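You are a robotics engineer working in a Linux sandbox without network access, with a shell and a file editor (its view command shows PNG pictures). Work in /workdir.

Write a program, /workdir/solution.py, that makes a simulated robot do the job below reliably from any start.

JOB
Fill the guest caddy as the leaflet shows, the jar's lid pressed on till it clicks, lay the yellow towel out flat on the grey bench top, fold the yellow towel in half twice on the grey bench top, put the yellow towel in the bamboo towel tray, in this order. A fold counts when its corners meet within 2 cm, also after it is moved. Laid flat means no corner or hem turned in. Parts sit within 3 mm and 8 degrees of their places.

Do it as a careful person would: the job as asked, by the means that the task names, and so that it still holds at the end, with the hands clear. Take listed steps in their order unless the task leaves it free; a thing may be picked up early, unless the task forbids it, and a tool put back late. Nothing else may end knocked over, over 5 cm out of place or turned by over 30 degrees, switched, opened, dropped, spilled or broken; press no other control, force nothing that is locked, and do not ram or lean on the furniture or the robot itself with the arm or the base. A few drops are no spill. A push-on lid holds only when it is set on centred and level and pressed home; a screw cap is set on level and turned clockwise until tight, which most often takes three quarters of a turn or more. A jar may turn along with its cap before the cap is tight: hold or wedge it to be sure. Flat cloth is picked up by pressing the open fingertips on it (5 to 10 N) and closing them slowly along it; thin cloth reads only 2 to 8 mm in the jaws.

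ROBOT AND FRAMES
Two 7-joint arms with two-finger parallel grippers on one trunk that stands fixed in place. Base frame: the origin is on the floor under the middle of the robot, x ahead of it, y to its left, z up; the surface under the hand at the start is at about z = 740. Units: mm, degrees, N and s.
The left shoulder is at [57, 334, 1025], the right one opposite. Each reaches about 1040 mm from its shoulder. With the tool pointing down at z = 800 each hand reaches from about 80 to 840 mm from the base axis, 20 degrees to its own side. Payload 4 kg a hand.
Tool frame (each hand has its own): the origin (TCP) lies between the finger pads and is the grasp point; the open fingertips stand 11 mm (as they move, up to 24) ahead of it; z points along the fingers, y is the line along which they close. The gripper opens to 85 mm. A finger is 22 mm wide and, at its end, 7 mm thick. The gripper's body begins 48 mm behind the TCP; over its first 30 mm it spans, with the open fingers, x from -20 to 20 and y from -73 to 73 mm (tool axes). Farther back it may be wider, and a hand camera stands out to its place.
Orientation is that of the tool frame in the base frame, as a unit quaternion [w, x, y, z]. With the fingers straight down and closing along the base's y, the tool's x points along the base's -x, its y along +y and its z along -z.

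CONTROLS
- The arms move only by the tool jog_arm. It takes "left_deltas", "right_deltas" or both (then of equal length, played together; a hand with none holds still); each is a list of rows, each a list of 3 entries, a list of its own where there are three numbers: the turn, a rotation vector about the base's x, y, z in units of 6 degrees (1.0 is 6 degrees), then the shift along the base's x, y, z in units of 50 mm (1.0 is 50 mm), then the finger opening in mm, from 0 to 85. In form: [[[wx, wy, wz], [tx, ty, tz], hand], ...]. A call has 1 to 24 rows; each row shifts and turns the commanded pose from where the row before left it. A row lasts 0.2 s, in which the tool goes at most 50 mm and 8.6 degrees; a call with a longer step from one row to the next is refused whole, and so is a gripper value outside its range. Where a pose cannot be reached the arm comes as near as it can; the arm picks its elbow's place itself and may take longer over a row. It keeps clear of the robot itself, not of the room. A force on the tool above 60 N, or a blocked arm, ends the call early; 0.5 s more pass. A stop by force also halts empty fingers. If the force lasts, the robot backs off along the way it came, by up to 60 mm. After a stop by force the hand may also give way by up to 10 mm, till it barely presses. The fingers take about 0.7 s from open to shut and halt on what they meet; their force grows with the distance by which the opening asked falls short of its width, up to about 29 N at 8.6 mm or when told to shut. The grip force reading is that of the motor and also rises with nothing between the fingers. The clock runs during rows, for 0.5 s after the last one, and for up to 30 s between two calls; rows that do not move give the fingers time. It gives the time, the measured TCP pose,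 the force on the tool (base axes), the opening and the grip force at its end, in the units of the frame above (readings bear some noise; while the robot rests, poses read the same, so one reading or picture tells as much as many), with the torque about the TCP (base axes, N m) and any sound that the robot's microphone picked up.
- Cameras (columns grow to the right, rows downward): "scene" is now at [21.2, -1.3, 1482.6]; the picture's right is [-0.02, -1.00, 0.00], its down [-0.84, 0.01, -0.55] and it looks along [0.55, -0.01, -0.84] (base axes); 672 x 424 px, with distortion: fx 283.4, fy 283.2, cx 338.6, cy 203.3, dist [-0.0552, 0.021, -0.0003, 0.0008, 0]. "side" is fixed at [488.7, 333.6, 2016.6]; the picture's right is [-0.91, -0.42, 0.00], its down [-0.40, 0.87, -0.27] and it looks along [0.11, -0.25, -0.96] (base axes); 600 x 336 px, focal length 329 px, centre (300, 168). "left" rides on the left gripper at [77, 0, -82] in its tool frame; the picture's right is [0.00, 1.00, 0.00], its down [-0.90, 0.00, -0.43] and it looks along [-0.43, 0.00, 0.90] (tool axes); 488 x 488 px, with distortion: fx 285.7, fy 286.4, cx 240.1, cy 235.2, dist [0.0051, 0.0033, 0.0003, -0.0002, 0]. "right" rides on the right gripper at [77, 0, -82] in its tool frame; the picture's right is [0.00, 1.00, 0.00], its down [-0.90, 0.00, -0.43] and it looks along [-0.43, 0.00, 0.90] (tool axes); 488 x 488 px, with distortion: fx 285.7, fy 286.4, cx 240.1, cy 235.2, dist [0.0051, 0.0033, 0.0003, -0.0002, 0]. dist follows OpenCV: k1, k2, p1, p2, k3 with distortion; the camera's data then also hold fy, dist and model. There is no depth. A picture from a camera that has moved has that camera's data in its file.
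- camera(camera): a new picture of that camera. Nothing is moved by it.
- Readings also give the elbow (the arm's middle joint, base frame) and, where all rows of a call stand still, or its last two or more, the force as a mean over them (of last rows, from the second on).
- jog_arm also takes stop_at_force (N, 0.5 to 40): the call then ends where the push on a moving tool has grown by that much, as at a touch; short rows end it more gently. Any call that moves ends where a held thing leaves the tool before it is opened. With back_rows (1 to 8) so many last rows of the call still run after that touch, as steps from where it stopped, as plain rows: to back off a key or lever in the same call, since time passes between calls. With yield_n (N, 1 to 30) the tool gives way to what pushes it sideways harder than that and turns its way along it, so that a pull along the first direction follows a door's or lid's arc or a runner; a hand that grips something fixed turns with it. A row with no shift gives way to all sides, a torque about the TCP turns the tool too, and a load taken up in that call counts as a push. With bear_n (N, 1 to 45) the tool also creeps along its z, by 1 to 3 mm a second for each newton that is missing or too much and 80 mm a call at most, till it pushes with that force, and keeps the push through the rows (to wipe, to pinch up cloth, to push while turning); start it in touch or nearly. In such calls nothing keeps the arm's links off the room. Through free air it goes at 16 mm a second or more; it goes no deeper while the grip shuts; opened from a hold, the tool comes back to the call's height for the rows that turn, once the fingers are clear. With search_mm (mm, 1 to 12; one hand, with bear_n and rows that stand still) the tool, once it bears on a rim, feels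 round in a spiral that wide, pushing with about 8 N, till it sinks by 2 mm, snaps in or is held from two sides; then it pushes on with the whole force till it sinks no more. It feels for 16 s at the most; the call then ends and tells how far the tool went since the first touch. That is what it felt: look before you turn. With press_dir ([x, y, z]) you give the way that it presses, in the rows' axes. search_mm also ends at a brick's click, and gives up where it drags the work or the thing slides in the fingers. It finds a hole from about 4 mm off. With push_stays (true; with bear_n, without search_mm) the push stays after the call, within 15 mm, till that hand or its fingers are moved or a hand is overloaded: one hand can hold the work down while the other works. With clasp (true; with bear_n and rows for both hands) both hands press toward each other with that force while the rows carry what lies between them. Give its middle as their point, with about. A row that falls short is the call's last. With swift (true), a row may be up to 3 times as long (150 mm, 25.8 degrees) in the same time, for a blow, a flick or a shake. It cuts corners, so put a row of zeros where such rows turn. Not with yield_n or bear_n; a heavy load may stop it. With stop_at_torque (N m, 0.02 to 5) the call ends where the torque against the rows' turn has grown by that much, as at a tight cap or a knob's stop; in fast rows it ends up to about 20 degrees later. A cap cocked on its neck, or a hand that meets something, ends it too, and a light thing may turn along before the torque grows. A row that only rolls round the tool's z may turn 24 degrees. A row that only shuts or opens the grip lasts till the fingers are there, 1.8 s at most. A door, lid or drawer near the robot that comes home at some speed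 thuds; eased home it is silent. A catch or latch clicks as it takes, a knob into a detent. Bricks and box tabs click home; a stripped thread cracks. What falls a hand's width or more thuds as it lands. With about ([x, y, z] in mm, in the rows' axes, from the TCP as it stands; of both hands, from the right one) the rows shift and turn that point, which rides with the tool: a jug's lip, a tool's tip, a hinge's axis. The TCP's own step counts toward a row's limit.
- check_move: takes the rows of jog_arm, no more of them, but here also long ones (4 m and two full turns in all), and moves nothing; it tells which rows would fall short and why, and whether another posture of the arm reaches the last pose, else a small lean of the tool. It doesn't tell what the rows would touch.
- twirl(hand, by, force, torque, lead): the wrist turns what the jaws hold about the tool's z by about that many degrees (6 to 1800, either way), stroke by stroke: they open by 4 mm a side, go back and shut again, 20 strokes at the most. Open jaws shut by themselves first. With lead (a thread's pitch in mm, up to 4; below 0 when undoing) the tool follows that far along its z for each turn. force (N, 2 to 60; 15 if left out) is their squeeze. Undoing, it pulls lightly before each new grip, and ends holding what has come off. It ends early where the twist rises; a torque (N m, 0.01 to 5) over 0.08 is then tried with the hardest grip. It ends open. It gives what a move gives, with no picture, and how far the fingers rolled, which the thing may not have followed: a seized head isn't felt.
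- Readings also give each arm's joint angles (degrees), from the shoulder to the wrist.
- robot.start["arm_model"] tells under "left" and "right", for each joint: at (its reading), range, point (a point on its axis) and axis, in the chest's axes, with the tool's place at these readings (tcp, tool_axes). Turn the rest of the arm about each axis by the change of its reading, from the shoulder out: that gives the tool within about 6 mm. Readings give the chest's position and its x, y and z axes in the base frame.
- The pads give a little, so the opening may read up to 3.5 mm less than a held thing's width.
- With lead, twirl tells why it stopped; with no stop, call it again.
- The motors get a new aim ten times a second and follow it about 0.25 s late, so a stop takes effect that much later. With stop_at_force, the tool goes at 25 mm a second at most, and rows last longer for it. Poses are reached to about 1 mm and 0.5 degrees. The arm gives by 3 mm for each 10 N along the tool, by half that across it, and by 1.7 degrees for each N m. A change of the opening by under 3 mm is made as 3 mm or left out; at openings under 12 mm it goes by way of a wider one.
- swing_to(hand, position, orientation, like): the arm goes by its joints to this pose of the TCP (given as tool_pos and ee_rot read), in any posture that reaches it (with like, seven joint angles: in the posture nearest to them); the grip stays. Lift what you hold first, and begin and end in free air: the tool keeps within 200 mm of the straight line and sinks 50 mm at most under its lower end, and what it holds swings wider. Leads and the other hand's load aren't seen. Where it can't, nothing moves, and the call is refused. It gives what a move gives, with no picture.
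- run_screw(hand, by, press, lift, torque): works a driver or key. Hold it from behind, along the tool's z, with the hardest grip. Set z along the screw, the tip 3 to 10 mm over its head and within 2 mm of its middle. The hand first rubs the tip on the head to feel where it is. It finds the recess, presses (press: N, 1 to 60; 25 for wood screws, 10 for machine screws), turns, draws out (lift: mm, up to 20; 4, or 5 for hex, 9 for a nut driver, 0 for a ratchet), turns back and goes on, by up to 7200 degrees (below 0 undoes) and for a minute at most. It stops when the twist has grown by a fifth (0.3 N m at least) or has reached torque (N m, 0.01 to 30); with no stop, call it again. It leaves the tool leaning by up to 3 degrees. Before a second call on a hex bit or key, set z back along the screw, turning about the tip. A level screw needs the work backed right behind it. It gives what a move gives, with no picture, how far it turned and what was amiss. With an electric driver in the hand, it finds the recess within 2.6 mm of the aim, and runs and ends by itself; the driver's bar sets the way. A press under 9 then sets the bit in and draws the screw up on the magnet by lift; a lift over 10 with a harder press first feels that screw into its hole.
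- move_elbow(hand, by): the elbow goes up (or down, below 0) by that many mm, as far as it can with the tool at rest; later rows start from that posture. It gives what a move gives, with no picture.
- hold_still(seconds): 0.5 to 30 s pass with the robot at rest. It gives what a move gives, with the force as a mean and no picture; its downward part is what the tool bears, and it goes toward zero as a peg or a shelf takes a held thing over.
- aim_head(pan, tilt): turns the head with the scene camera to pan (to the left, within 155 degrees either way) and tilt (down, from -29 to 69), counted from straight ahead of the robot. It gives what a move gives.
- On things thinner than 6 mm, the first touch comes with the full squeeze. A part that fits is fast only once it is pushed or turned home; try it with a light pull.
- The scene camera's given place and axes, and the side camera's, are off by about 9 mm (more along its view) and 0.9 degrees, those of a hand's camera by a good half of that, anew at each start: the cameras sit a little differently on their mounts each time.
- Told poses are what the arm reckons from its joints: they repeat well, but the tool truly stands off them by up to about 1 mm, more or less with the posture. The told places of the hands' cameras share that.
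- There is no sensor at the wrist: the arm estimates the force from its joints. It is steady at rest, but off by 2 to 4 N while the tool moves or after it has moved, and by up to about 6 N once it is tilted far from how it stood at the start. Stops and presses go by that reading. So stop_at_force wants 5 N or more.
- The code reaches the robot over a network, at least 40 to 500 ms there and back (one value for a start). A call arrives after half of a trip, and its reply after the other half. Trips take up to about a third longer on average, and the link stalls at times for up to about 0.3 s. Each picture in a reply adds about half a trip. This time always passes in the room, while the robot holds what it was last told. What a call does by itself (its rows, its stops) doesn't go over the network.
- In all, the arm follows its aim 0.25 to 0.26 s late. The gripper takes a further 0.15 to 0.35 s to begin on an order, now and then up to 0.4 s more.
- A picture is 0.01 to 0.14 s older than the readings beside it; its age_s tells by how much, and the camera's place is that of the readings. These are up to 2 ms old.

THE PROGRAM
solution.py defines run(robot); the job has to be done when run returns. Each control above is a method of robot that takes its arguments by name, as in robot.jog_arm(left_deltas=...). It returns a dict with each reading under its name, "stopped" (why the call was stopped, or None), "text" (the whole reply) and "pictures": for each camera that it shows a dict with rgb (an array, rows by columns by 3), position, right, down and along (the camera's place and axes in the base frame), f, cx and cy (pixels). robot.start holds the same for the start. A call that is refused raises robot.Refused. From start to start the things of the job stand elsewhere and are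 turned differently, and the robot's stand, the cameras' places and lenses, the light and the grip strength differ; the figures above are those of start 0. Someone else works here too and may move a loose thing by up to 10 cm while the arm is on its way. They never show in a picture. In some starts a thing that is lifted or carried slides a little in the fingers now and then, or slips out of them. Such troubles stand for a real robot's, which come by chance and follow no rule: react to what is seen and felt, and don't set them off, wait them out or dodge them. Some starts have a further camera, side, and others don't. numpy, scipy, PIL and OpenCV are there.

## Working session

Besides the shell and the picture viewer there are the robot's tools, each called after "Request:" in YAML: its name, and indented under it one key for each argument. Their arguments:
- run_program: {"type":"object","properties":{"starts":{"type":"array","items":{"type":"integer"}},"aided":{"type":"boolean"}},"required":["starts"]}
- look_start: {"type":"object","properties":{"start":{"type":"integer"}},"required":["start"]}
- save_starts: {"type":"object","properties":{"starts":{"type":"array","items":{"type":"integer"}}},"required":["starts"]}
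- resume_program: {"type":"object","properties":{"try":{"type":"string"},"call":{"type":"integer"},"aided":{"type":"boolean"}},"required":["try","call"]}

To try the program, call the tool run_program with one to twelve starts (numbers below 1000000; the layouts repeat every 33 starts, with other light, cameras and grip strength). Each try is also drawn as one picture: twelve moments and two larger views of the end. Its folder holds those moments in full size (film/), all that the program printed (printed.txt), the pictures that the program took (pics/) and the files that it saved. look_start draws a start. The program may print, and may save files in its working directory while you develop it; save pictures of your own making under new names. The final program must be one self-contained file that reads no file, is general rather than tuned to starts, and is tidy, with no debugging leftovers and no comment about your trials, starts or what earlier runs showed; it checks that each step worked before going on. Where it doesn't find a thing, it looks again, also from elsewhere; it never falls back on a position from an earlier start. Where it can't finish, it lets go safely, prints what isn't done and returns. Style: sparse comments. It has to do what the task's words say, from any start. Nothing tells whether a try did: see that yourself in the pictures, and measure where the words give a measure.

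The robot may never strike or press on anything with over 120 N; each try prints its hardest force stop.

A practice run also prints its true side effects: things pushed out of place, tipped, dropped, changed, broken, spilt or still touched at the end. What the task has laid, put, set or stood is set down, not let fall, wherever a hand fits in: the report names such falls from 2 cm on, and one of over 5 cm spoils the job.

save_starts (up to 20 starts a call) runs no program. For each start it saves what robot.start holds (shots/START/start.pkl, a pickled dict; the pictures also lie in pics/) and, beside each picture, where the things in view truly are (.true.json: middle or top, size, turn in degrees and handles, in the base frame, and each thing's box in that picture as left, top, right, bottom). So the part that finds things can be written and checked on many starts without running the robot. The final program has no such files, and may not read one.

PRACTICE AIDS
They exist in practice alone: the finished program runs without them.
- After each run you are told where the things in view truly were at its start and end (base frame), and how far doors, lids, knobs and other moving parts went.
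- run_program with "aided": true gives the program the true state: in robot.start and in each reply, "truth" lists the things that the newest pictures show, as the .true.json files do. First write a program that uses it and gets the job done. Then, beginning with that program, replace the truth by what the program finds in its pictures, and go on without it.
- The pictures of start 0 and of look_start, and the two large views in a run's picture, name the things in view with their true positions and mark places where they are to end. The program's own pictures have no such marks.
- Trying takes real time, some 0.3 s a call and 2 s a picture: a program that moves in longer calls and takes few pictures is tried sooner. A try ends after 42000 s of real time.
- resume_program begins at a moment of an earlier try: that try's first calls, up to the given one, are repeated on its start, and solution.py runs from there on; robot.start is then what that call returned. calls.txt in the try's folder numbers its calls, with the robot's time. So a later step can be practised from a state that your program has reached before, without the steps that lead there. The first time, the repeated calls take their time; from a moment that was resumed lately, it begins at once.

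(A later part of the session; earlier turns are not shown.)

View /workdir/v/sheet1.png

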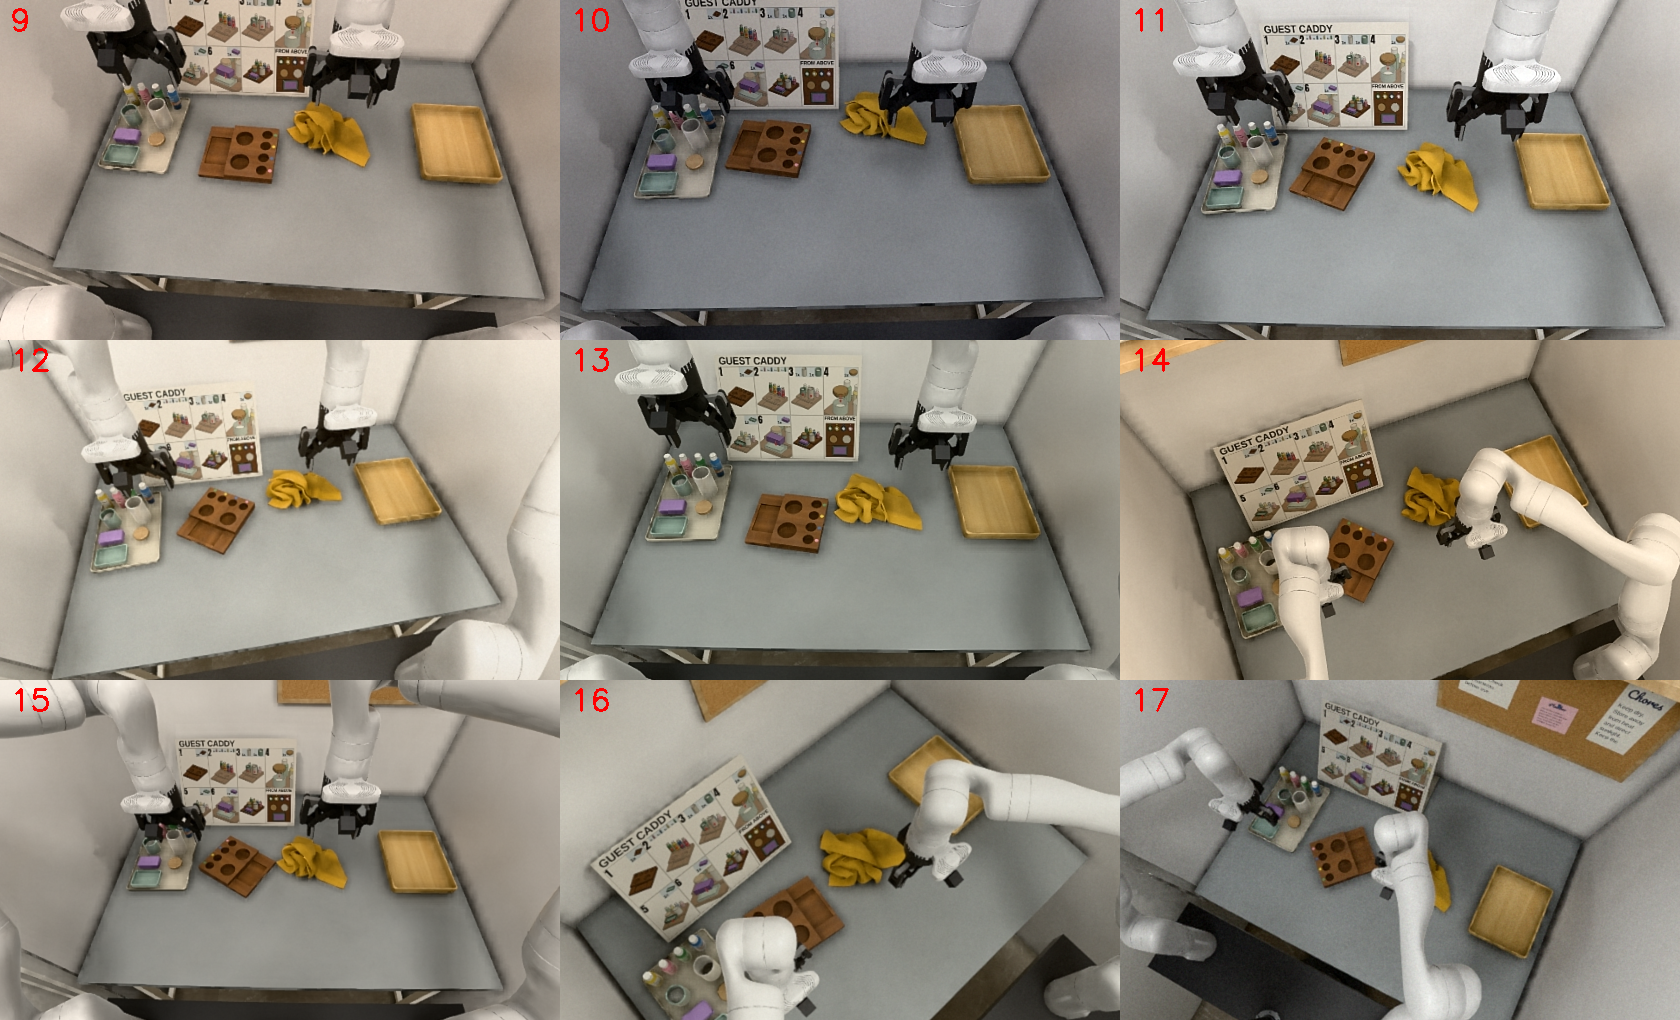

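```bash
cd /workdir && mkdir -p dev && cat > dev/base0.py <<'EOF'
import numpy as np, cv2, time, os
from scipy.spatial.transform import Rotation as Rot
np.set_printoptions(precision=1, suppress=True, linewidth=200)
DOWN = np.array([[-1.,0,0],[0,1,0],[0,0,-1]])
def rz(a): return Rot.from_euler('z',a,degrees=True).as_matrix()
def ry(a): return Rot.from_euler('y',a,degrees=True).as_matrix()
def rx(a): return Rot.from_euler('x',a,degrees=True).as_matrix()
def qmat(q): return Rot.from_quat([q[1],q[2],q[3],q[0]]).as_matrix()
class B:
    def __init__(s, robot):
        s.r=robot; s.last=robot.start
        s.p={h:np.array(s.last[h+'_tool_pos'],float) for h in ('left','right')}
        s.R={h:qmat(s.last[h+'_ee_rot']) for h in ('left','right')}
        s.g={h:85. for h in ('left','right')}
    def sync(s,h):
        s.p[h]=np.array(s.last[h+'_tool_pos'],float); s.R[h]=qmat(s.last[h+'_ee_rot'])
    def go(s,h,p=None,R=None,g=None,step=40,turn=8,**kw):
        s.sync(h)
        p=s.p[h] if p is None else np.array(p,float); R=s.R[h] if R is None else R
        g=s.g[h] if g is None else g
        d=p-s.p[h]; w=Rot.from_matrix(R@s.R[h].T).as_rotvec(degrees=True)
        n=max(1,int(np.ceil(max(np.linalg.norm(d)/step,np.linalg.norm(w)/turn))))
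        rows=[[list(w/n/6),list(d/n/50),g]]*n
        for i in range(0,n,24):
            s.last=s.r.jog_arm(**{h+'_deltas':rows[i:i+24]},**kw)
            if s.last['stopped']: print('stopped',s.last['stopped']); break
        s.g[h]=g
        print(h,'goal',p,'at',np.array(s.last[h+'_tool_pos']),'j',s.last[h+'_joint angles'],'elb',s.last[h+'_elbow'],'F',s.last[h+'_contact_force'],'t',s.last['time_s'])
        return s.last
    def cam(s,c): return s.r.camera(camera=c)['pictures'][c]
    def aim(s,h,target,dist,R):
        along=R@np.array([-0.43,0,0.903]); c=np.array(target)-dist*along
        return s.go(h,c-R@np.array([77,0,-82.]),R)
EOF
cat dev/base0.py > solution.py; cat >> solution.py <<'EOF'
def run(robot):
    b=B(robot)
    print(os.getcwd(), os.listdir('.'), os.path.exists('/workdir/dev'), [m for m in dir(robot) if m[0]!='_'])
    print(robot.start.get('truth'))
    r=b.go('right',[400,-300,1050])
    print(r['text']); print(r.keys(), r['pictures'].keys())
    Rl=ry(-28.5)@DOWN
    up=np.array([0.59,0,0.81]); c=np.array([891,176,873.])
    b.aim('left',c-up*20,300,Rl); b.cam('left')
    for u in (50,-85):
        for y in (140,45,-45,-140):
            b.aim('left',c+up*u+[0,y,0],160,Rl); b.cam('left')
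    b.go('left',[560,176,950],DOWN)
    Rv=ry(25.5)@DOWN
    b.aim('left',[610,142,766],230,Rv); b.cam('left')
    b.aim('left',[597,142,766],220,DOWN); b.cam('left')
    b.go('left',[560,400,950],DOWN)
    b.aim('left',[650,432,766],280,Rv); b.cam('left')
    b.aim('left',[632,432,766],280,DOWN); b.cam('left')
    b.go('left',[450,400,950],DOWN)
    b.aim('left',[632,432,766],250,ry(-35)@DOWN); b.cam('left')
    b.aim('right',[640,-90,766],280,Rv); b.cam('right')
    for pan,tilt in ((0,10),(50,20),(-50,20),(90,40),(-90,40)):
        robot.aim_head(pan=pan,tilt=tilt); b.cam('scene')
EOF
```

```text
(no output)
```

Request:
run_program:
  starts: [0]
  aided: true

```text
start 0: the program ran to its end; ended at 50 s after 44 calls; force stops 0; side effects: none; picture: runs/003_start0/film.png
truly, at the start (base frame, mm): walnut guest caddy middle [597.0, 142.0, 753.0], turned -128.0 degrees; green shampoo bottle middle [738.0, 417.0, 786.0], turned -87.0 degrees; yellow conditioner bottle middle [733.0, 507.0, 786.0], turned -87.0 degrees; blue shower gel bottle middle [740.0, 372.0, 786.0], turned -87.0 degrees; pink body milk bottle middle [735.0, 462.0, 786.0], turned -87.0 degrees; cotton pad jar middle [667.0, 501.0, 769.0], turned -173.0 degrees; white tumbler middle [669.0, 388.0, 785.0], turned -87.0 degrees; guest soap dish middle [532.0, 464.0, 754.0], turned -87.0 degrees; lavender soap bar middle [597.0, 475.0, 758.0], turned -87.0 degrees; wooden jar lid middle [599.0, 385.0, 754.0], turned -87.0 degrees; yellow towel middle [638.0, -74.0, 762.0], its own corners [[625.0, 11.0, 743.0], [557.0, -100.0, 752.0], [550.0, -215.0, 747.0], [670.0, 14.0, 776.0]], 25% lying open; grey bench top top [600.0, -10.0, 740.0], turned -90.0 degrees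; bamboo towel tray top [630.0, -450.0, 746.0], turned -90.0 degrees; cream toiletries tray middle [632.0, 432.0, 746.0], turned -87.0 degrees; guest caddy leaflet middle [891.0, 176.0, 873.0], turned -90.0 degrees
truly, at the end (base frame, mm): walnut guest caddy middle [597.0, 142.0, 753.0], turned -128.0 degrees; green shampoo bottle middle [738.0, 417.0, 786.0], turned -87.0 degrees; yellow conditioner bottle middle [733.0, 507.0, 786.0], turned -87.0 degrees; blue shower gel bottle middle [740.0, 372.0, 786.0], turned -87.0 degrees; pink body milk bottle middle [735.0, 462.0, 786.0], turned -87.0 degrees; cotton pad jar middle [667.0, 501.0, 769.0], turned -173.0 degrees; white tumbler middle [669.0, 388.0, 785.0], turned -87.0 degrees; guest soap dish middle [532.0, 464.0, 754.0], turned -87.0 degrees; lavender soap bar middle [597.0, 475.0, 758.0], turned -87.0 degrees; wooden jar lid middle [599.0, 385.0, 754.0], turned -87.0 degrees; yellow towel middle [638.0, -74.0, 762.0], its own corners [[625.0, 11.0, 743.0], [557.0, -100.0, 752.0], [550.0, -215.0, 747.0], [670.0, 14.0, 776.0]], 25% lying open; grey bench top top [600.0, -10.0, 740.0], turned -90.0 degrees; bamboo towel tray top [630.0, -450.0, 746.0], turned -90.0 degrees; cream toiletries tray middle [632.0, 432.0, 746.0], turned -87.0 degrees; guest caddy leaflet middle [891.0, 176.0, 873.0], turned -90.0 degrees; bamboo towel tray middle [630.0, -450.0, 754.0], turned -90.0 degrees
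1, -47.8, 1.8, 54.6, 77.4, 166.1] elb [452.9, 247.9, 1152.0] F [-1.0, 0.1, -1.5] t 9.2
left goal [818.2 316.  863. ] at [818.9 314.7 863.3] j [-17.8, 60.5, -45.8, 64.3, 58.0, 45.6, 145.5] elb [404.1, 448.0, 1236.1] F [-0.7, -1.5, -0.3] t 12.2
left goal [818.2 221.  863. ] at [817.3 223.6 862.7] j [-7.9, 60.8, -43.8, 62.0, 60.1, 48.3, 137.1] elb [420.9, 386.9, 1233.8] F [-1.8, -0.3, -0.2] t 14.3
left goal [818.2 131.  863. ] at [818.4 129.9 862.9] j [3.1, 63.2, -41.7, 54.2, 59.5, 52.8, 132.9] elb [433.0, 316.9, 1219.0] F [-1.6, 0.2, -0.2] t 15.7
left goal [818.2  36.  863. ] at [818.2  36.7 863.7] j [13.9, 67.9, -41.9, 41.4, 59.8, 59.2, 131.9] elb [439.1, 244.0, 1186.9] F [0.1, 0.2, -0.4] t 17.7
left goal [560. 176. 950.] at [560.1 174.7 949.5] j [-11.4, 44.9, -56.0, 77.2, 36.8, 76.6, 135.3] elb [345.8, 395.9, 1327.0] F [0.0, -0.6, -0.8] t 20.7
left goal [644.3 142.  888.9] at [632.7 146.2 897.2] j [11.3, 74.6, -47.3, 12.2, 37.3, 117.5, 157.4] elb [458.0, 258.0, 1140.7] F [-0.9, -0.2, -1.3] t 23.4
left goal [579.4 142.  882.7] at [579.5 142.4 883.2] j [-5.0, 51.2, -50.8, 76.3, 40.1, 70.8, 131.8] elb [383.1, 366.1, 1292.0] F [0.1, 0.6, -0.4] t 25.2
left goal [560. 400. 950.] at [559.6 399.  949. ] j [-38.0, 42.8, -56.4, 81.5, 36.1, 74.9, 159.2] elb [277.1, 510.0, 1336.9] F [-1.5, -0.1, -0.7] t 28.1
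left goal [684.4 432.  938.9] at [646.1 422.6 942.8] j [-16.8, 69.1, -64.3, 23.4, 56.8, 117.1, 175.2] elb [432.0, 452.0, 1180.1] F [0.1, -0.7, -2.3] t 30.6
stopped stopped in row 3 (left hand): the arm was blocked (upper arm on something outside); the commanded pose is now the measured one
left goal [588.6 432.  936.8] at [623.2 414.9 936. ] j [-29.4, 62.3, -69.3, 52.8, 53.0, 100.7, 161.7] elb [377.1, 519.9, 1226.0] F [0.8, 1.5, -0.4] t 32.2
stopped stopped in row 2 (left hand): the arm was blocked (upper arm on something outside); the commanded pose is now the measured one
left goal [450. 400. 950.] at [618.9 401.7 933.3] j [-29.5, 62.0, -69.8, 55.2, 52.3, 99.4, 160.9] elb [376.0, 520.0, 1228.0] F [-0.8, 1.0, -1.6] t 33.1
stopped stopped in row 2 (left hand): the arm was blocked (upper arm on something outside); the commanded pose is now the measured one
left goal [524.6 432.  866.3] at [617.5 387.3 925.7] j [-28.6, 59.9, -65.0, 58.1, 48.0, 95.0, 161.8] elb [372.9, 511.0, 1241.0] F [-0.6, -0.1, -1.3] t 34.8
right goal [674.4 -90.  938.9] at [ 616.6 -131.1  959.2] j [15.4, 65.0, -9.0, 16.9, 1.3, 117.1, 159.8] elb [429.0, -233.9, 1203.9] F [1.6, -3.7, -0.9] t 37.8
```

```bash
cd /workdir && ls runs/003_start0 runs/003_start0/pics && cut -c1-600 runs/003_start0/printed.txt | head -50; cat runs/003_start0/calls.txt | cut -c1-200 | head -50
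```

```text
runs/003_start0:
calls.txt
film
film.png
pics
printed.txt
solution.py

runs/003_start0/pics:
000_left.json
000_left.png
000_right.json
000_right.png
000_scene.json
000_scene.png
000_side.json
000_side.png
003_left.json
003_left.png
006_left.json
006_left.png
008_left.json
008_left.png
010_left.json
010_left.png
012_left.json
012_left.png
015_left.json
015_left.png
017_left.json
017_left.png
019_left.json
019_left.png
022_left.json
022_left.png
026_left.json
026_left.png
028_left.json
028_left.png
032_left.json
032_left.png
034_left.json
034_left.png
037_left.json
037_left.png
040_right.json
040_right.png
042_scene.json
042_scene.png
044_scene.json
044_scene.png
046_scene.json
046_scene.png
048_scene.json
048_scene.png
050_scene.json
050_scene.png
/workdir/runs/003_start0 ['.link', 'solution.py', 'printed.txt', 'pics'] True ['Refused', 'start']
[{'name': 'walnut guest caddy', 'centre': [597.0, 142.0, 753.0], 'size': [170.0, 200.0, 26.0], 'yaw': -128.0, 'tilt': 0, 'foot_top_z': [740.0, 766.0]}, {'name': 'green shampoo bottle', 'centre': [738.0, 417.0, 786.0], 'size': [28.0, 28.0, 80.0], 'yaw': -87.0, 'tilt': 0, 'foot_top_z': [746.0, 826.0]}, {'name': 'yellow conditioner bottle', 'centre': [733.0, 507.0, 786.0], 'size': [28.0, 28.0, 80.0], 'yaw': -87.0, 'tilt': 0, 'foot_top_z': [746.0, 826.0]}, {'name': 'blue shower gel bottle', 'centre': [740.0, 372.0, 786.0], 'size': [28.0, 28.0, 80.0], 'yaw': -87.0, 'tilt': 0, 'foot_top_z': [746.0, 
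right goal [ 400. -300. 1050.] at [ 399.8 -300.7 1050.2] j [-19.0, 6.5, -26.4, 99.7, 2.8, 74.4, 172.0] elb [99.9, -350.1, 1443.1] F [1.0, -0.6, -0.5] t 1.6
time_s: 1.6
left_tool_pos: [502.5, 296.1, 983.3]
left_ee_rot: [0.001, -0.001, 1.0, -0.001]
left_contact_force: [-0.1, -0.1, -1.6]
left_ft_torque: [-0.09, 0.0, 0.07]
left_opening: 85.0
left_gripper_force: 0.1
left_joint angles: [-35.2, 36.9, -66.6, 90.2, 34.5, 76.0, 144.1]
left_elbow: [257.1, 480.0, 1365.0]
right_tool_pos: [399.8, -300.7, 1050.2]
right_ee_rot: [0.001, 0.0, 1.0, 0.002]
right_contact_force: [1.0, -0.6, -0.5]
right_ft_torque: [0.16, 0.29, -0.02]
right_opening: 85.0
right_gripper_force: 0.0
right_joint angles: [-19.0, 6.5, -26.4, 99.7, 2.8, 74.4, 172.0]
right_elbow: [99.9, -350.1, 1443.1]
right joints allow a turn about the tool's z of: [350.0, 0.0]
chest position: [-0.0, 0.2, 1024.8]
chest axes: [[1.0, -0.0001, 0.0], [0.0001, 1.0, 0.0], [0.0, 0.0, 1.0]]
head pan, tilt: [-1.0, 56.8]
dict_keys(['stopped', 'text', 'time_s', 'left_tool_pos', 'left_ee_rot', 'left_contact_force', 'left_ft_torque', 'left_opening', 'left_gripper_force', 'left_joint angles', 'left_elbow', 'right_tool_pos', 'right_ee_rot', 'right_contact_force', 'right_ft_torque', 'right_opening', 'right_gripper_force', 'right_joint angles', 'right_elbow', "right joints allow a turn about the tool's z of", 'chest position', 'chest axes', 'head pan, tilt', 'truth', 'pictures']) dict_keys([])
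left goal [743.4 176.  998. ] at [742.6 174.1 998.5] j [-7.9, 47.5, -53.3, 67.4, 57.6, 61.1, 132.6] elb [363.2, 379.9, 1313.2] F [-0.4, -0.4, -0.3] t 3.6
left goal [897.9 316.  972.3] at [898.9 317.7 970.9] j [-5.5, 68.6, -53.8, 18.2, 53.7, 71.8, 170.4] elb [447.0, 376.0, 1182.8] F [-2.0, -1.1, 0.5] t 5.5
left goal [897.9 221.  972.3] at [897.8 219.9 973.2] j [6.7, 71.0, -49.6, 8.1, 54.6, 75.9, 167.0] elb [454.0, 290.7, 1165.9] F [-0.8, 0.1, 0.8] t 7.0
left goal [897.9 131.  972.3] at [896.1 182.2 972.4] j [11.4, 72.5, -48.1, 3.5, 54.7, 76.9, 166.0] elb [452.9, 258.0, 1155.9] F [-0.5, 0.0, 0.5] t 8.2
left goal [897.9  36.  972.3] at [894.8 170.3 971.6] j [12.8, 73.1, -47.8, 1.8, 54.6, 77.4, 166.1] elb [452.9, 247.9, 1152.0] F [-1.0, 0.1, -1.5] t 9.2
left goal [818.2 316.  863. ] at [818.9 314.7 863.3] j [-17.8, 60.5, -45.8, 64.3, 58.0, 45.6, 145.5] elb [404.1, 448.0, 1236.1] F [-0.7, -1.5, -0.3] t 12.2
left goal [818.2 221.  863. ] at [817.3 223.6 862.7] j [-7.9, 60.8, -43.8, 62.0, 60.1, 48.3, 137.1] elb [420.9, 386.9, 1233.8] F [-1.8, -0.3, -0.2] t 14.3
left goal [818.2 131.  863. ] at [818.4 129.9 862.9] j [3.1, 63.2, -41.7, 54.2, 59.5, 52.8, 132.9] elb [433.0, 316.9, 1219.0] F [-1.6, 0.2, -0.2] t 15.7
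left goal [818.2  36.  863. ] at [818.2  36.7 863.7] j [13.9, 67.9, -41.9, 41.4, 59.8, 59.2, 131.9] elb [439.1, 244.0, 1186.9] F [0.1, 0.2, -0.4] t 17.7
left goal [560. 176. 950.] at [560.1 174.7 949.5] j [-11.4, 44.9, -56.0, 77.2, 36.8, 76.6, 135.3] elb [345.8, 395.9, 1327.0] F [0.0, -0.6, -0.8] t 20.7
left goal [644.3 142.  888.9] at [632.7 146.2 897.2] j [11.3, 74.6, -47.3, 12.2, 37.3, 117.5, 157.4] elb [458.0, 258.0, 1140.7] F [-0.9, -0.2, -1.3] t 23.4
left goal [579.4 142.  882.7] at [579.5 142.4 883.2] j [-5.0, 51.2, -50.8, 76.3, 40.1, 70.8, 131.8] elb [383.1, 366.1, 1292.0] F [0.1, 0.6, -0.4] t 25.2
left goal [560. 400. 950.] at [559.6 399.  949. ] j [-38.0, 42.8, -56.4, 81.5, 36.1, 74.9, 159.2] elb [277.1, 510.0, 1336.9] F [-1.5, -0.1, -0.7] t 28.1
left goal [684.4 432.  938.9] at [646.1 422.6 942.8] j [-16.8, 69.1, -64.3, 23.4, 56.8, 117.1, 175.2] elb [432.0, 452.0, 1180.1] F [0.1, -0.7, -2.3] t 30.6
stopped stopped in row 3 (left hand): the arm was blocked (upper arm on something outside); the commanded pose is now the measured one
left goal [588.6 432.  936.8] at [623.2 414.9 936. ] j [-29.4, 62.3, -69.3, 52.8, 53.0, 100.7, 161.7] elb [377.1, 519.9, 1226.0] F [0.8, 1.5, -0.4] t 32.2
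stopped stopped in row 2 (left hand): the arm was blocked (upper arm on something outside); the commanded pose is now the measured one
left goal [450. 400. 950.] at [618.9 401.7 933.3] j [-29.5, 62.0, -69.8, 55.2, 52.3, 99.4, 160.9] elb [376.0, 520.0, 1228.0] F [-0.8, 1.0, -1.6] t 33.1
stopped stopped in row 2 (left hand): the arm was blocked (upper arm on something outside); the commanded pose is now the measured one
left goal [524.6 432.  866.3] at [617.5 387.3 925.7] j [-28.6, 59.9, -65.0, 58.1, 48.0, 95.0, 161.8] elb [372.9, 511.0, 1241.0] F [-0.6, -0.1, -1.3] t 34.8
right goal [674.4 -90.  938.9] at [ 616.6 -131.1  959.2] j [15.4, 65.0, -9.0, 16.9, 1.3, 117.1, 159.8] elb [429.0, -233.9, 1203.9] F [1.6, -3.7, -0.9] t 37.8
1 1.6 s jog_arm
2 3.6 s jog_arm
3 3.6 s camera
4 5.5 s jog_arm
5 5.6 s camera
6 7.0 s jog_arm
7 7.1 s camera
8 8.2 s jog_arm
9 8.2 s camera
10 9.2 s jog_arm
11 9.2 s camera
12 12.2 s jog_arm
13 12.3 s camera
14 14.3 s jog_arm
15 14.3 s camera
16 15.7 s jog_arm
17 15.8 s camera
18 17.7 s jog_arm
19 17.8 s camera
20 20.7 s jog_arm
21 23.4 s jog_arm
22 23.5 s camera
23 25.2 s jog_arm
24 25.3 s camera
25 28.1 s jog_arm
26 30.6 s jog_arm
27 30.7 s camera
28 32.2 s jog_arm
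29 32.2 s camera
30 33.1 s jog_arm
31 34.8 s jog_arm
32 34.9 s camera
33 37.8 s jog_arm
34 37.9 s camera
35 39.6 s aim_head
36 39.6 s camera
37 41.3 s aim_head
38 41.4 s camera
39 43.6 s aim_head
40 43.7 s camera
41 46.5 s aim_head
42 46.5 s camera
43 49.7 s aim_head
44 49.8 s camera
```

```bash
cd /workdir && cat > dev/mont.py <<'EOF'
import sys, cv2, numpy as np, os
# usage: mont.py out cols scale rot files...
out,cols,scale,rot=sys.argv[1],int(sys.argv[2]),float(sys.argv[3]),int(sys.argv[4])
ims=[]
for f in sys.argv[5:]:
    im=cv2.imread(f)
    if rot: im=np.ascontiguousarray(im[::-1,::-1])
    im=cv2.resize(im,None,fx=scale,fy=scale,interpolation=cv2.INTER_CUBIC if scale>1 else cv2.INTER_AREA)
    cv2.putText(im,os.path.basename(f)[:-4],(4,14),0,0.5,(0,0,255),1)
    ims.append(im)
H=max(i.shape[0] for i in ims); W=max(i.shape[1] for i in ims)
ims=[cv2.copyMakeBorder(i,0,H-i.shape[0],0,W-i.shape[1],cv2.BORDER_CONSTANT) for i in ims]
while len(ims)%cols: ims.append(ims[0]*0)
cv2.imwrite(out,np.vstack([np.hstack(ims[r:r+cols]) for r in range(0,len(ims),cols)]))
EOF
P=runs/003_start0/pics; python3 dev/mont.py v/a.png 3 1.2 1 $P/003_left.png $P/006_left.png $P/008_left.png $P/010_left.png $P/015_left.png $P/017_left.png $P/019_left.png $P/022_left.png $P/012_left.png
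python3 dev/mont.py v/b.png 3 1.2 1 $P/026_left.png $P/028_left.png $P/032_left.png $P/034_left.png $P/037_left.png $P/040_right.png
python3 dev/mont.py v/c.png 3 0.8 0 $P/04[2468]_scene.png $P/050_scene.png
```

```text
(no output)
```

View /workdir/v/a.png

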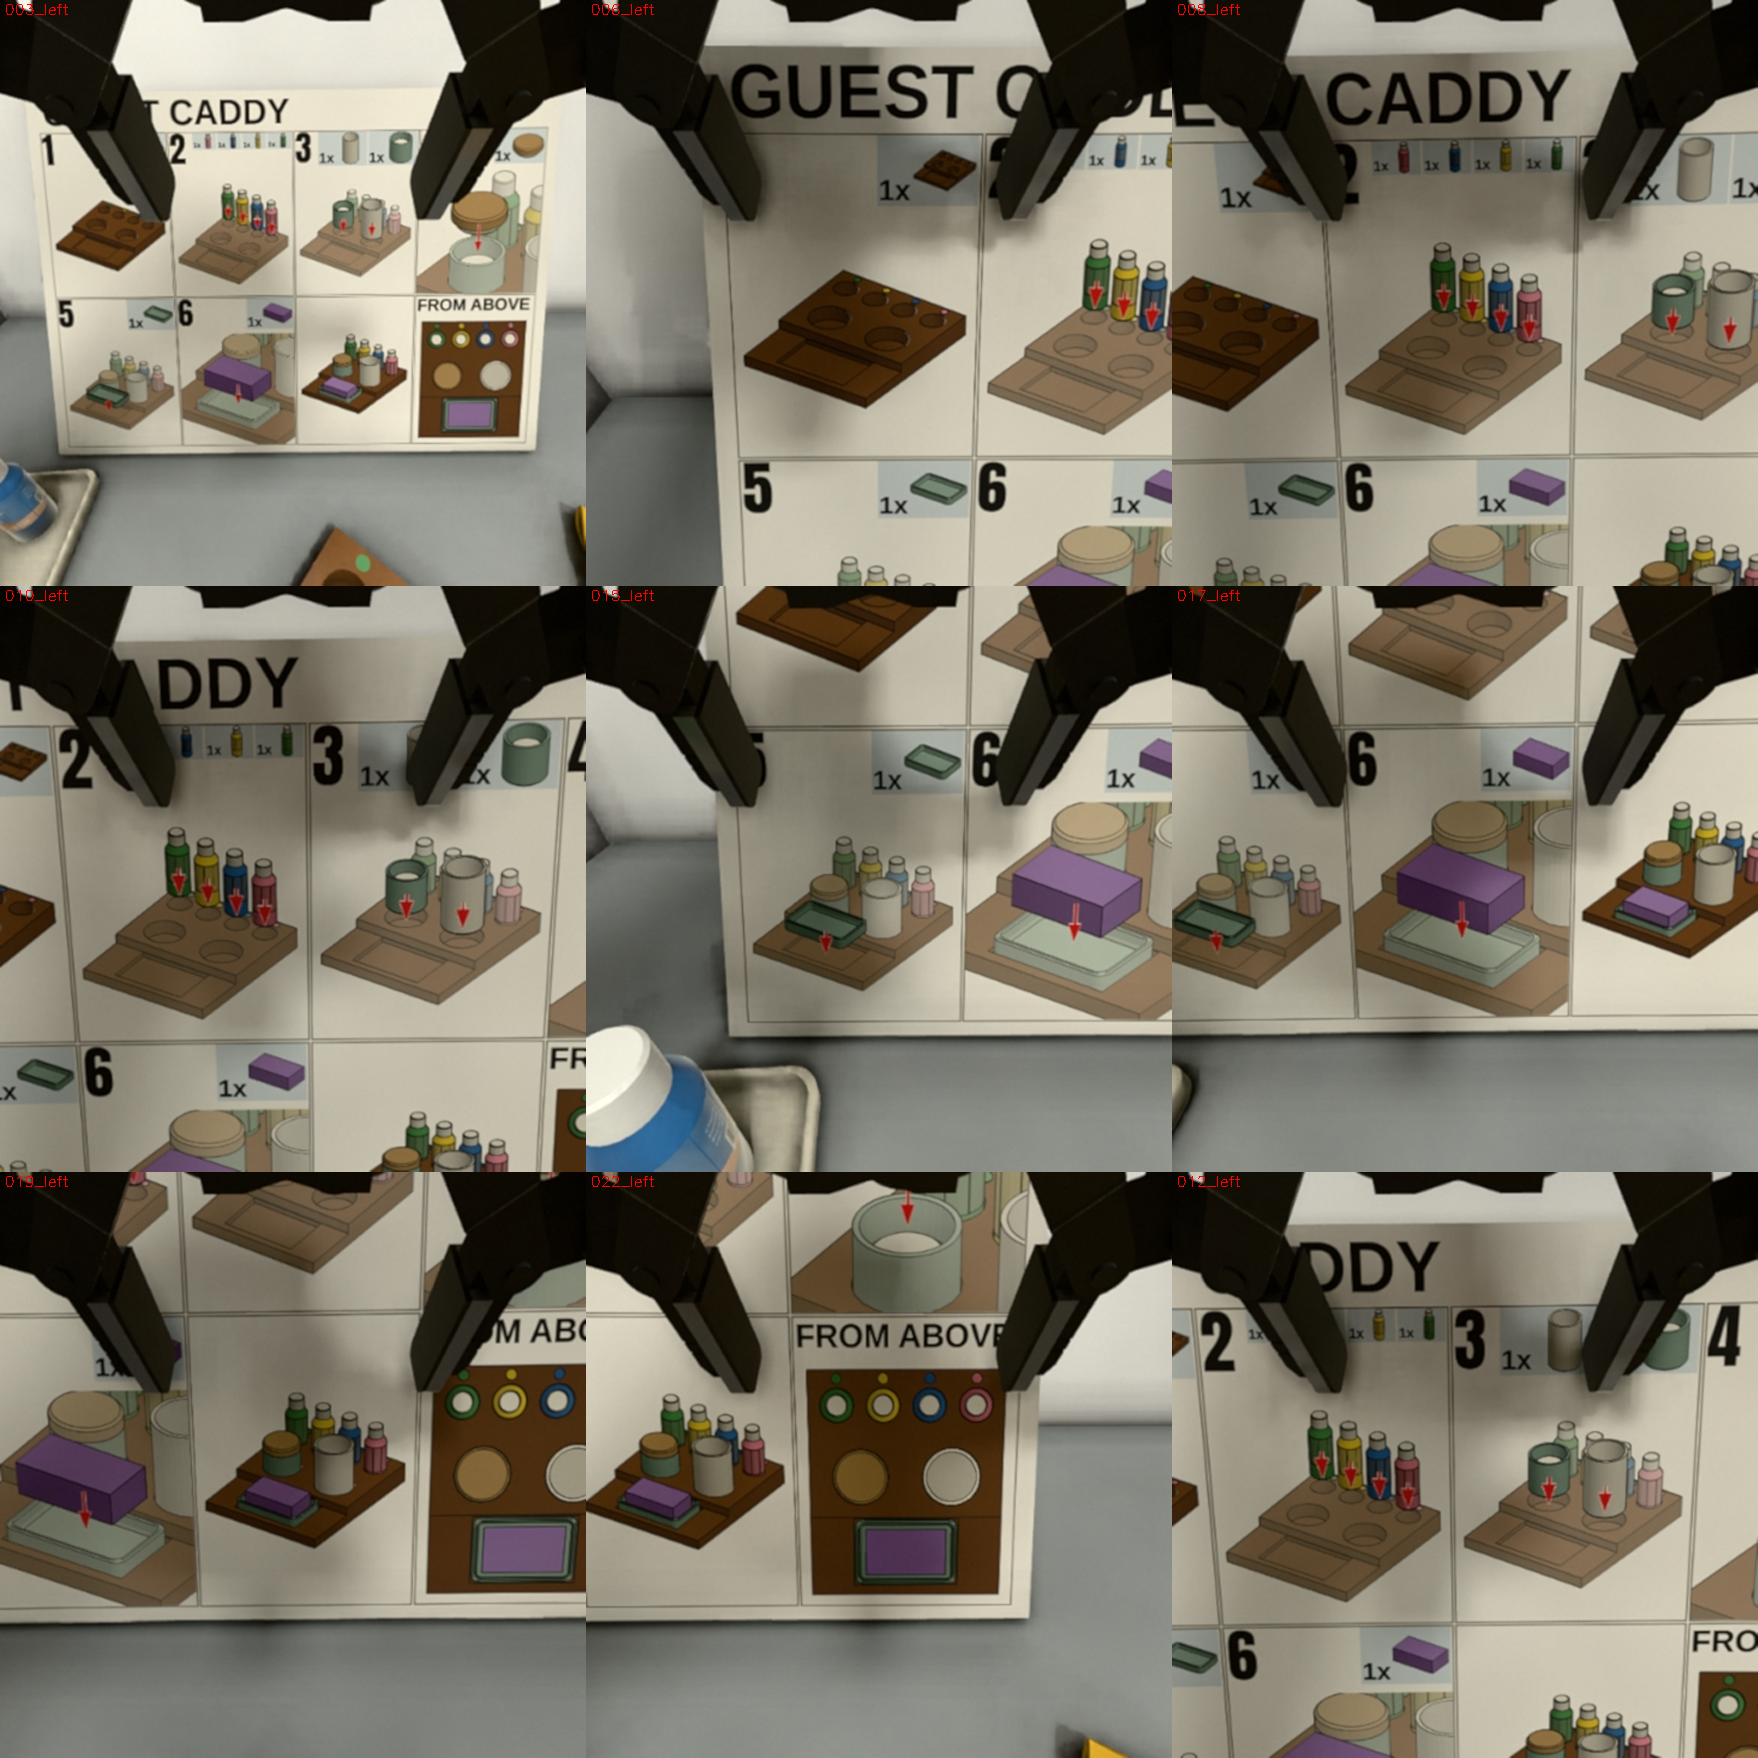

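View /workdir/v/b.png

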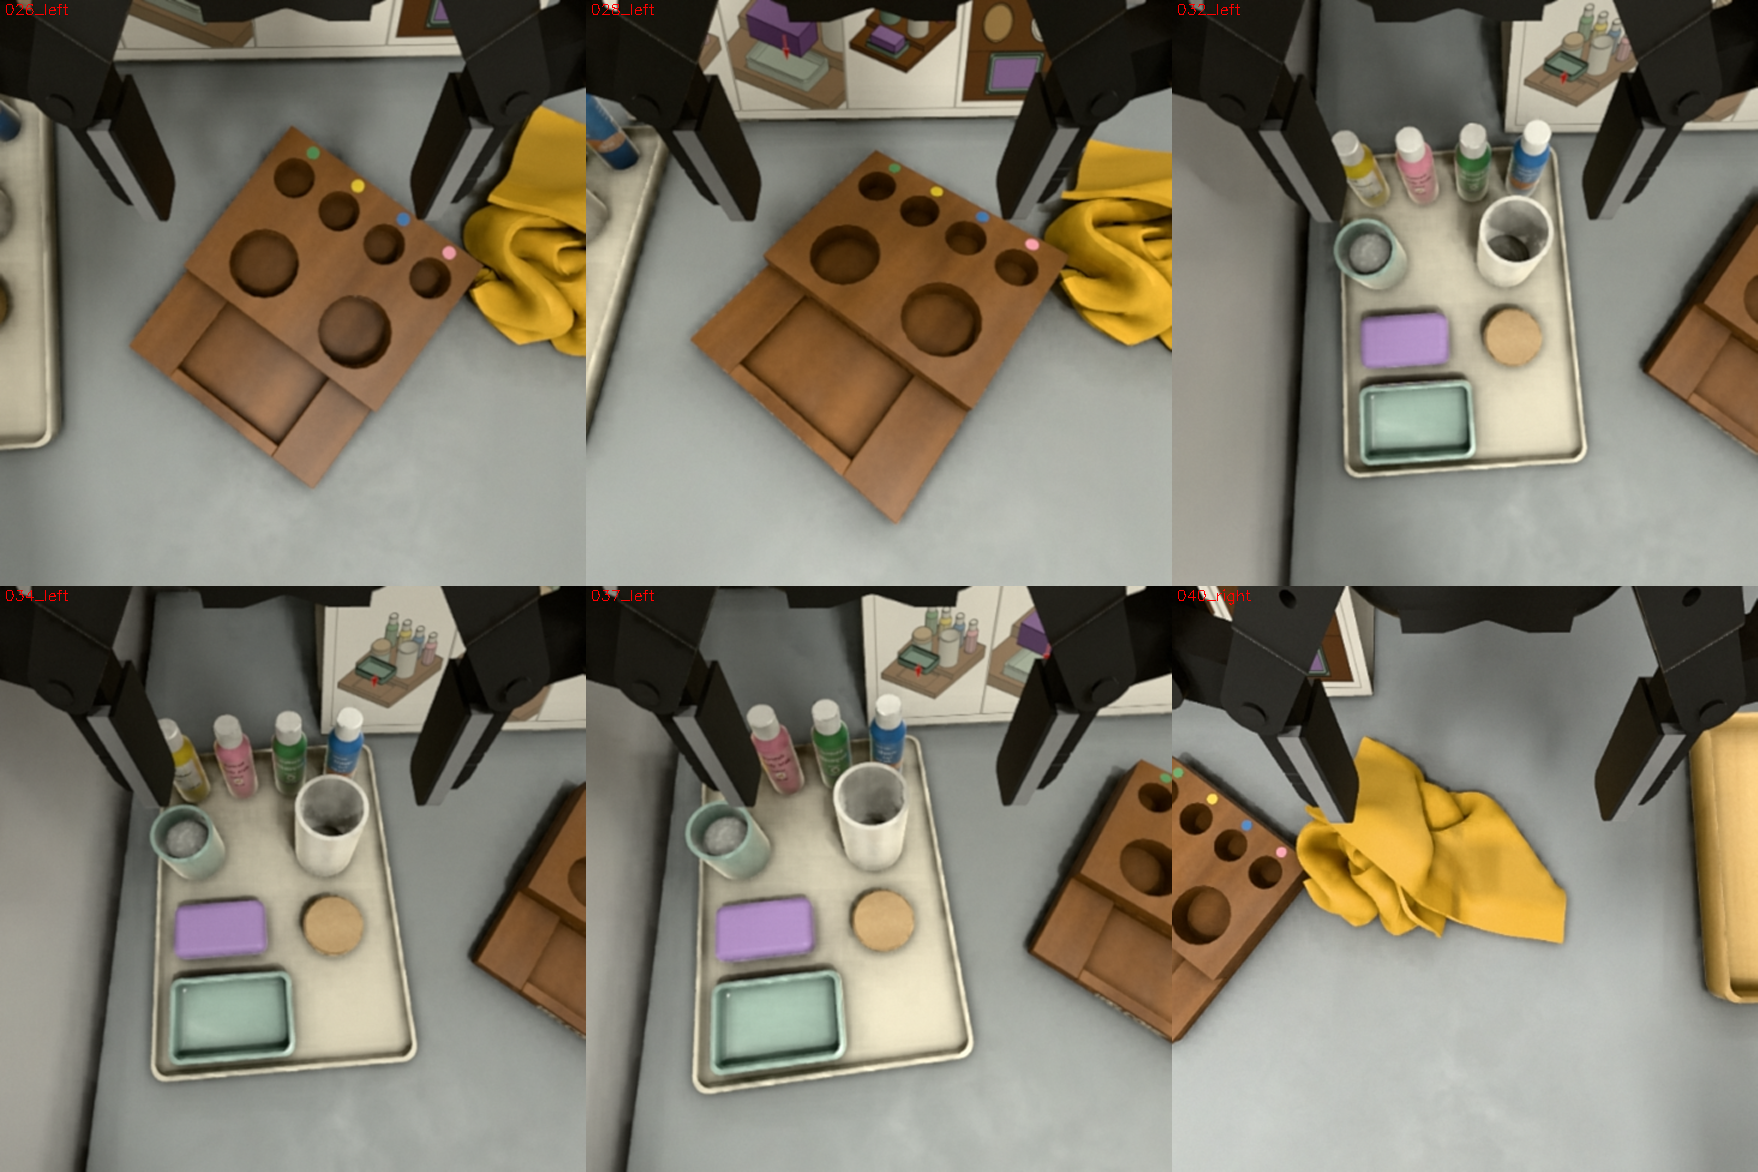

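View /workdir/v/c.png

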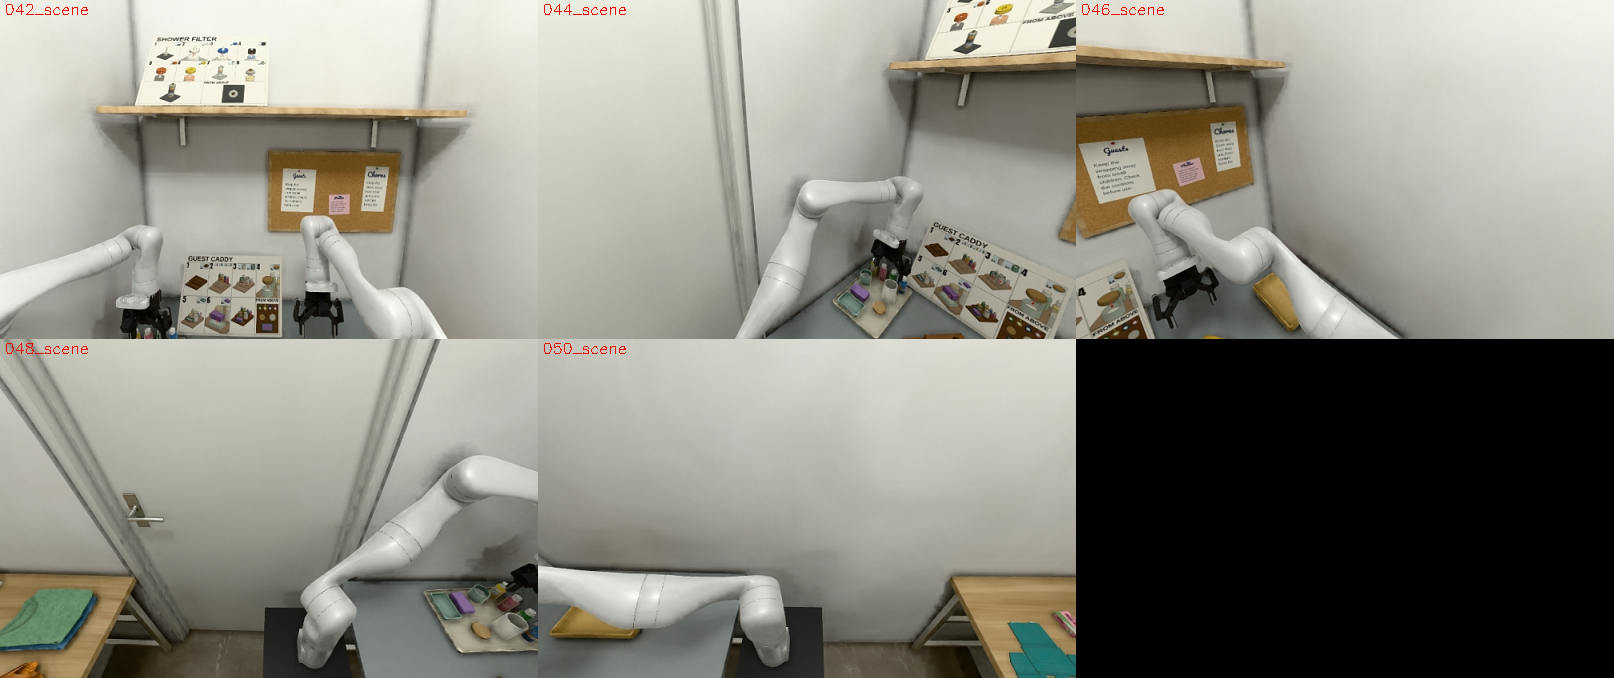

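```bash
cd /workdir && cat > dev/kin0.py <<'EOF'
class Kin:
    def __init__(s, model, chest):
        s.at=np.array(model['at'],float); s.lim=np.array(model['range'],float)
        s.pt=np.array(model['point'],float)+chest; s.ax=np.array(model['axis'],float)
        s.ax/=np.linalg.norm(s.ax,axis=1)[:,None]
        s.tcp=np.array(model['tcp'],float)+chest
        u,_,v=np.linalg.svd(np.array(model['tool_axes'],float).T); s.R=u@v
    def fk(s,q):
        R=np.eye(3); t=np.zeros(3); P=[];A=[]
        for i in range(7):
            P.append(R@s.pt[i]+t); A.append(R@s.ax[i])
            r=cv2.Rodrigues(s.ax[i]*np.radians(q[i]-s.at[i]))[0]
            t=t+R@(s.pt[i]-r@s.pt[i]); R=R@r
        return R@s.tcp+t, R@s.R, np.array(P), np.array(A)
    def ik(s,p,R,q,j3):
        q=np.array(q,float); q[2]=j3; f=[0,1,3,4,5,6]
        for it in range(100):
            tp,tR,P,A=s.fk(q)
            e=np.r_[p-tp,300*cv2.Rodrigues(R@tR.T)[0].ravel()]
            if np.linalg.norm(e)<0.05: break
            J=np.vstack([np.cross(A,tp-P).T,300*A.T])[:,f]
            d=np.degrees(np.linalg.solve(J.T@J+100*np.eye(6),J.T@e))
            q[f]+=d*min(1,15/np.abs(d).max()); q=np.clip(q,s.lim[:,0],s.lim[:,1])
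        return q,np.linalg.norm(e)
def quat(R):
    x,y,z,w=Rot.from_matrix(R).as_quat(); return [w,x,y,z]
EOF
cat dev/base0.py dev/kin0.py > solution.py; cat >> solution.py <<'EOF'
def run(robot):
    b=B(robot); st=robot.start
    K={h:Kin(st['arm_model'][h],np.array(st['chest position'])) for h in ('left','right')}
    h='left'
    q,e=K[h].ik(b.p[h],b.R[h],st['left_joint angles'],10)
    print('ik',q,e,K[h].fk(q)[2][3])
    b.last=robot.swing_to(hand=h,position=list(b.p[h]),orientation=quat(b.R[h]),like=list(q))
    print(b.last['text'])
    b.go('right',[350,-300,1000])
    def fine(h,p,R):
        for i in range(3): b.go(h,p,R)
    def view(target,dist,R,n=1):
        along=R@np.array([-0.43,0,0.903]); c=np.array(target)-dist*along
        b.go('left',c-R@np.array([77,0,-82.]),R); b.cam('left')
        r=robot.hold_still(seconds=0.5); print('   later',r['left_tool_pos'],r['left_ee_rot'],'fk',K['left'].fk(r['left_joint angles'])[0])
    C=[597,142,766]
    for yaw in (0,60,120,180,240,300):
        view(C,230,rz(yaw)@DOWN)
    view(C,170,rz(320)@ry(-20)@DOWN)
    b.go('left',[550,142,900],rz(200)@DOWN); b.go('left',[550,142,900],rz(90)@DOWN)
    fine('left',[560,200,900],rz(90)@DOWN)
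    for t in ([532,464,760],[597,440,760],[667,450,790],[735,450,800]):
        view(t,200,rz(90)@DOWN)
    b.go('left',[560,350,930],rz(90)@DOWN)
    view([532,464,760],150,rz(90)@ry(-10)@DOWN)
    view([599,385,760],130,rz(90)@ry(-35)@DOWN)
    b.go('left',[450,350,930],rz(45)@DOWN)
    view([532,464,755],140,rz(30)@ry(-30)@DOWN)
    b.go('left',[400,200,900],DOWN)
    for g in (85,60,40,20,0):
        b.go('left',[400,200,780],DOWN,g); b.go('left',[400,200,780],DOWN,g)
        b.cam('left')
        b.go('left',[400,200,735],DOWN,g,step=4,stop_at_force=6)
        print(b.last['text'][:420])
        r=robot.hold_still(seconds=0.5); b.last=r; print('   later',r['left_tool_pos'],r['left_contact_force'],r['left_opening'])
        b.go('left',[400,200,780],DOWN,g)
    print(robot.check_move(left_deltas=[[[0,0,0],[10,0,0],85]]))
EOF
```

```text
(no output)
```

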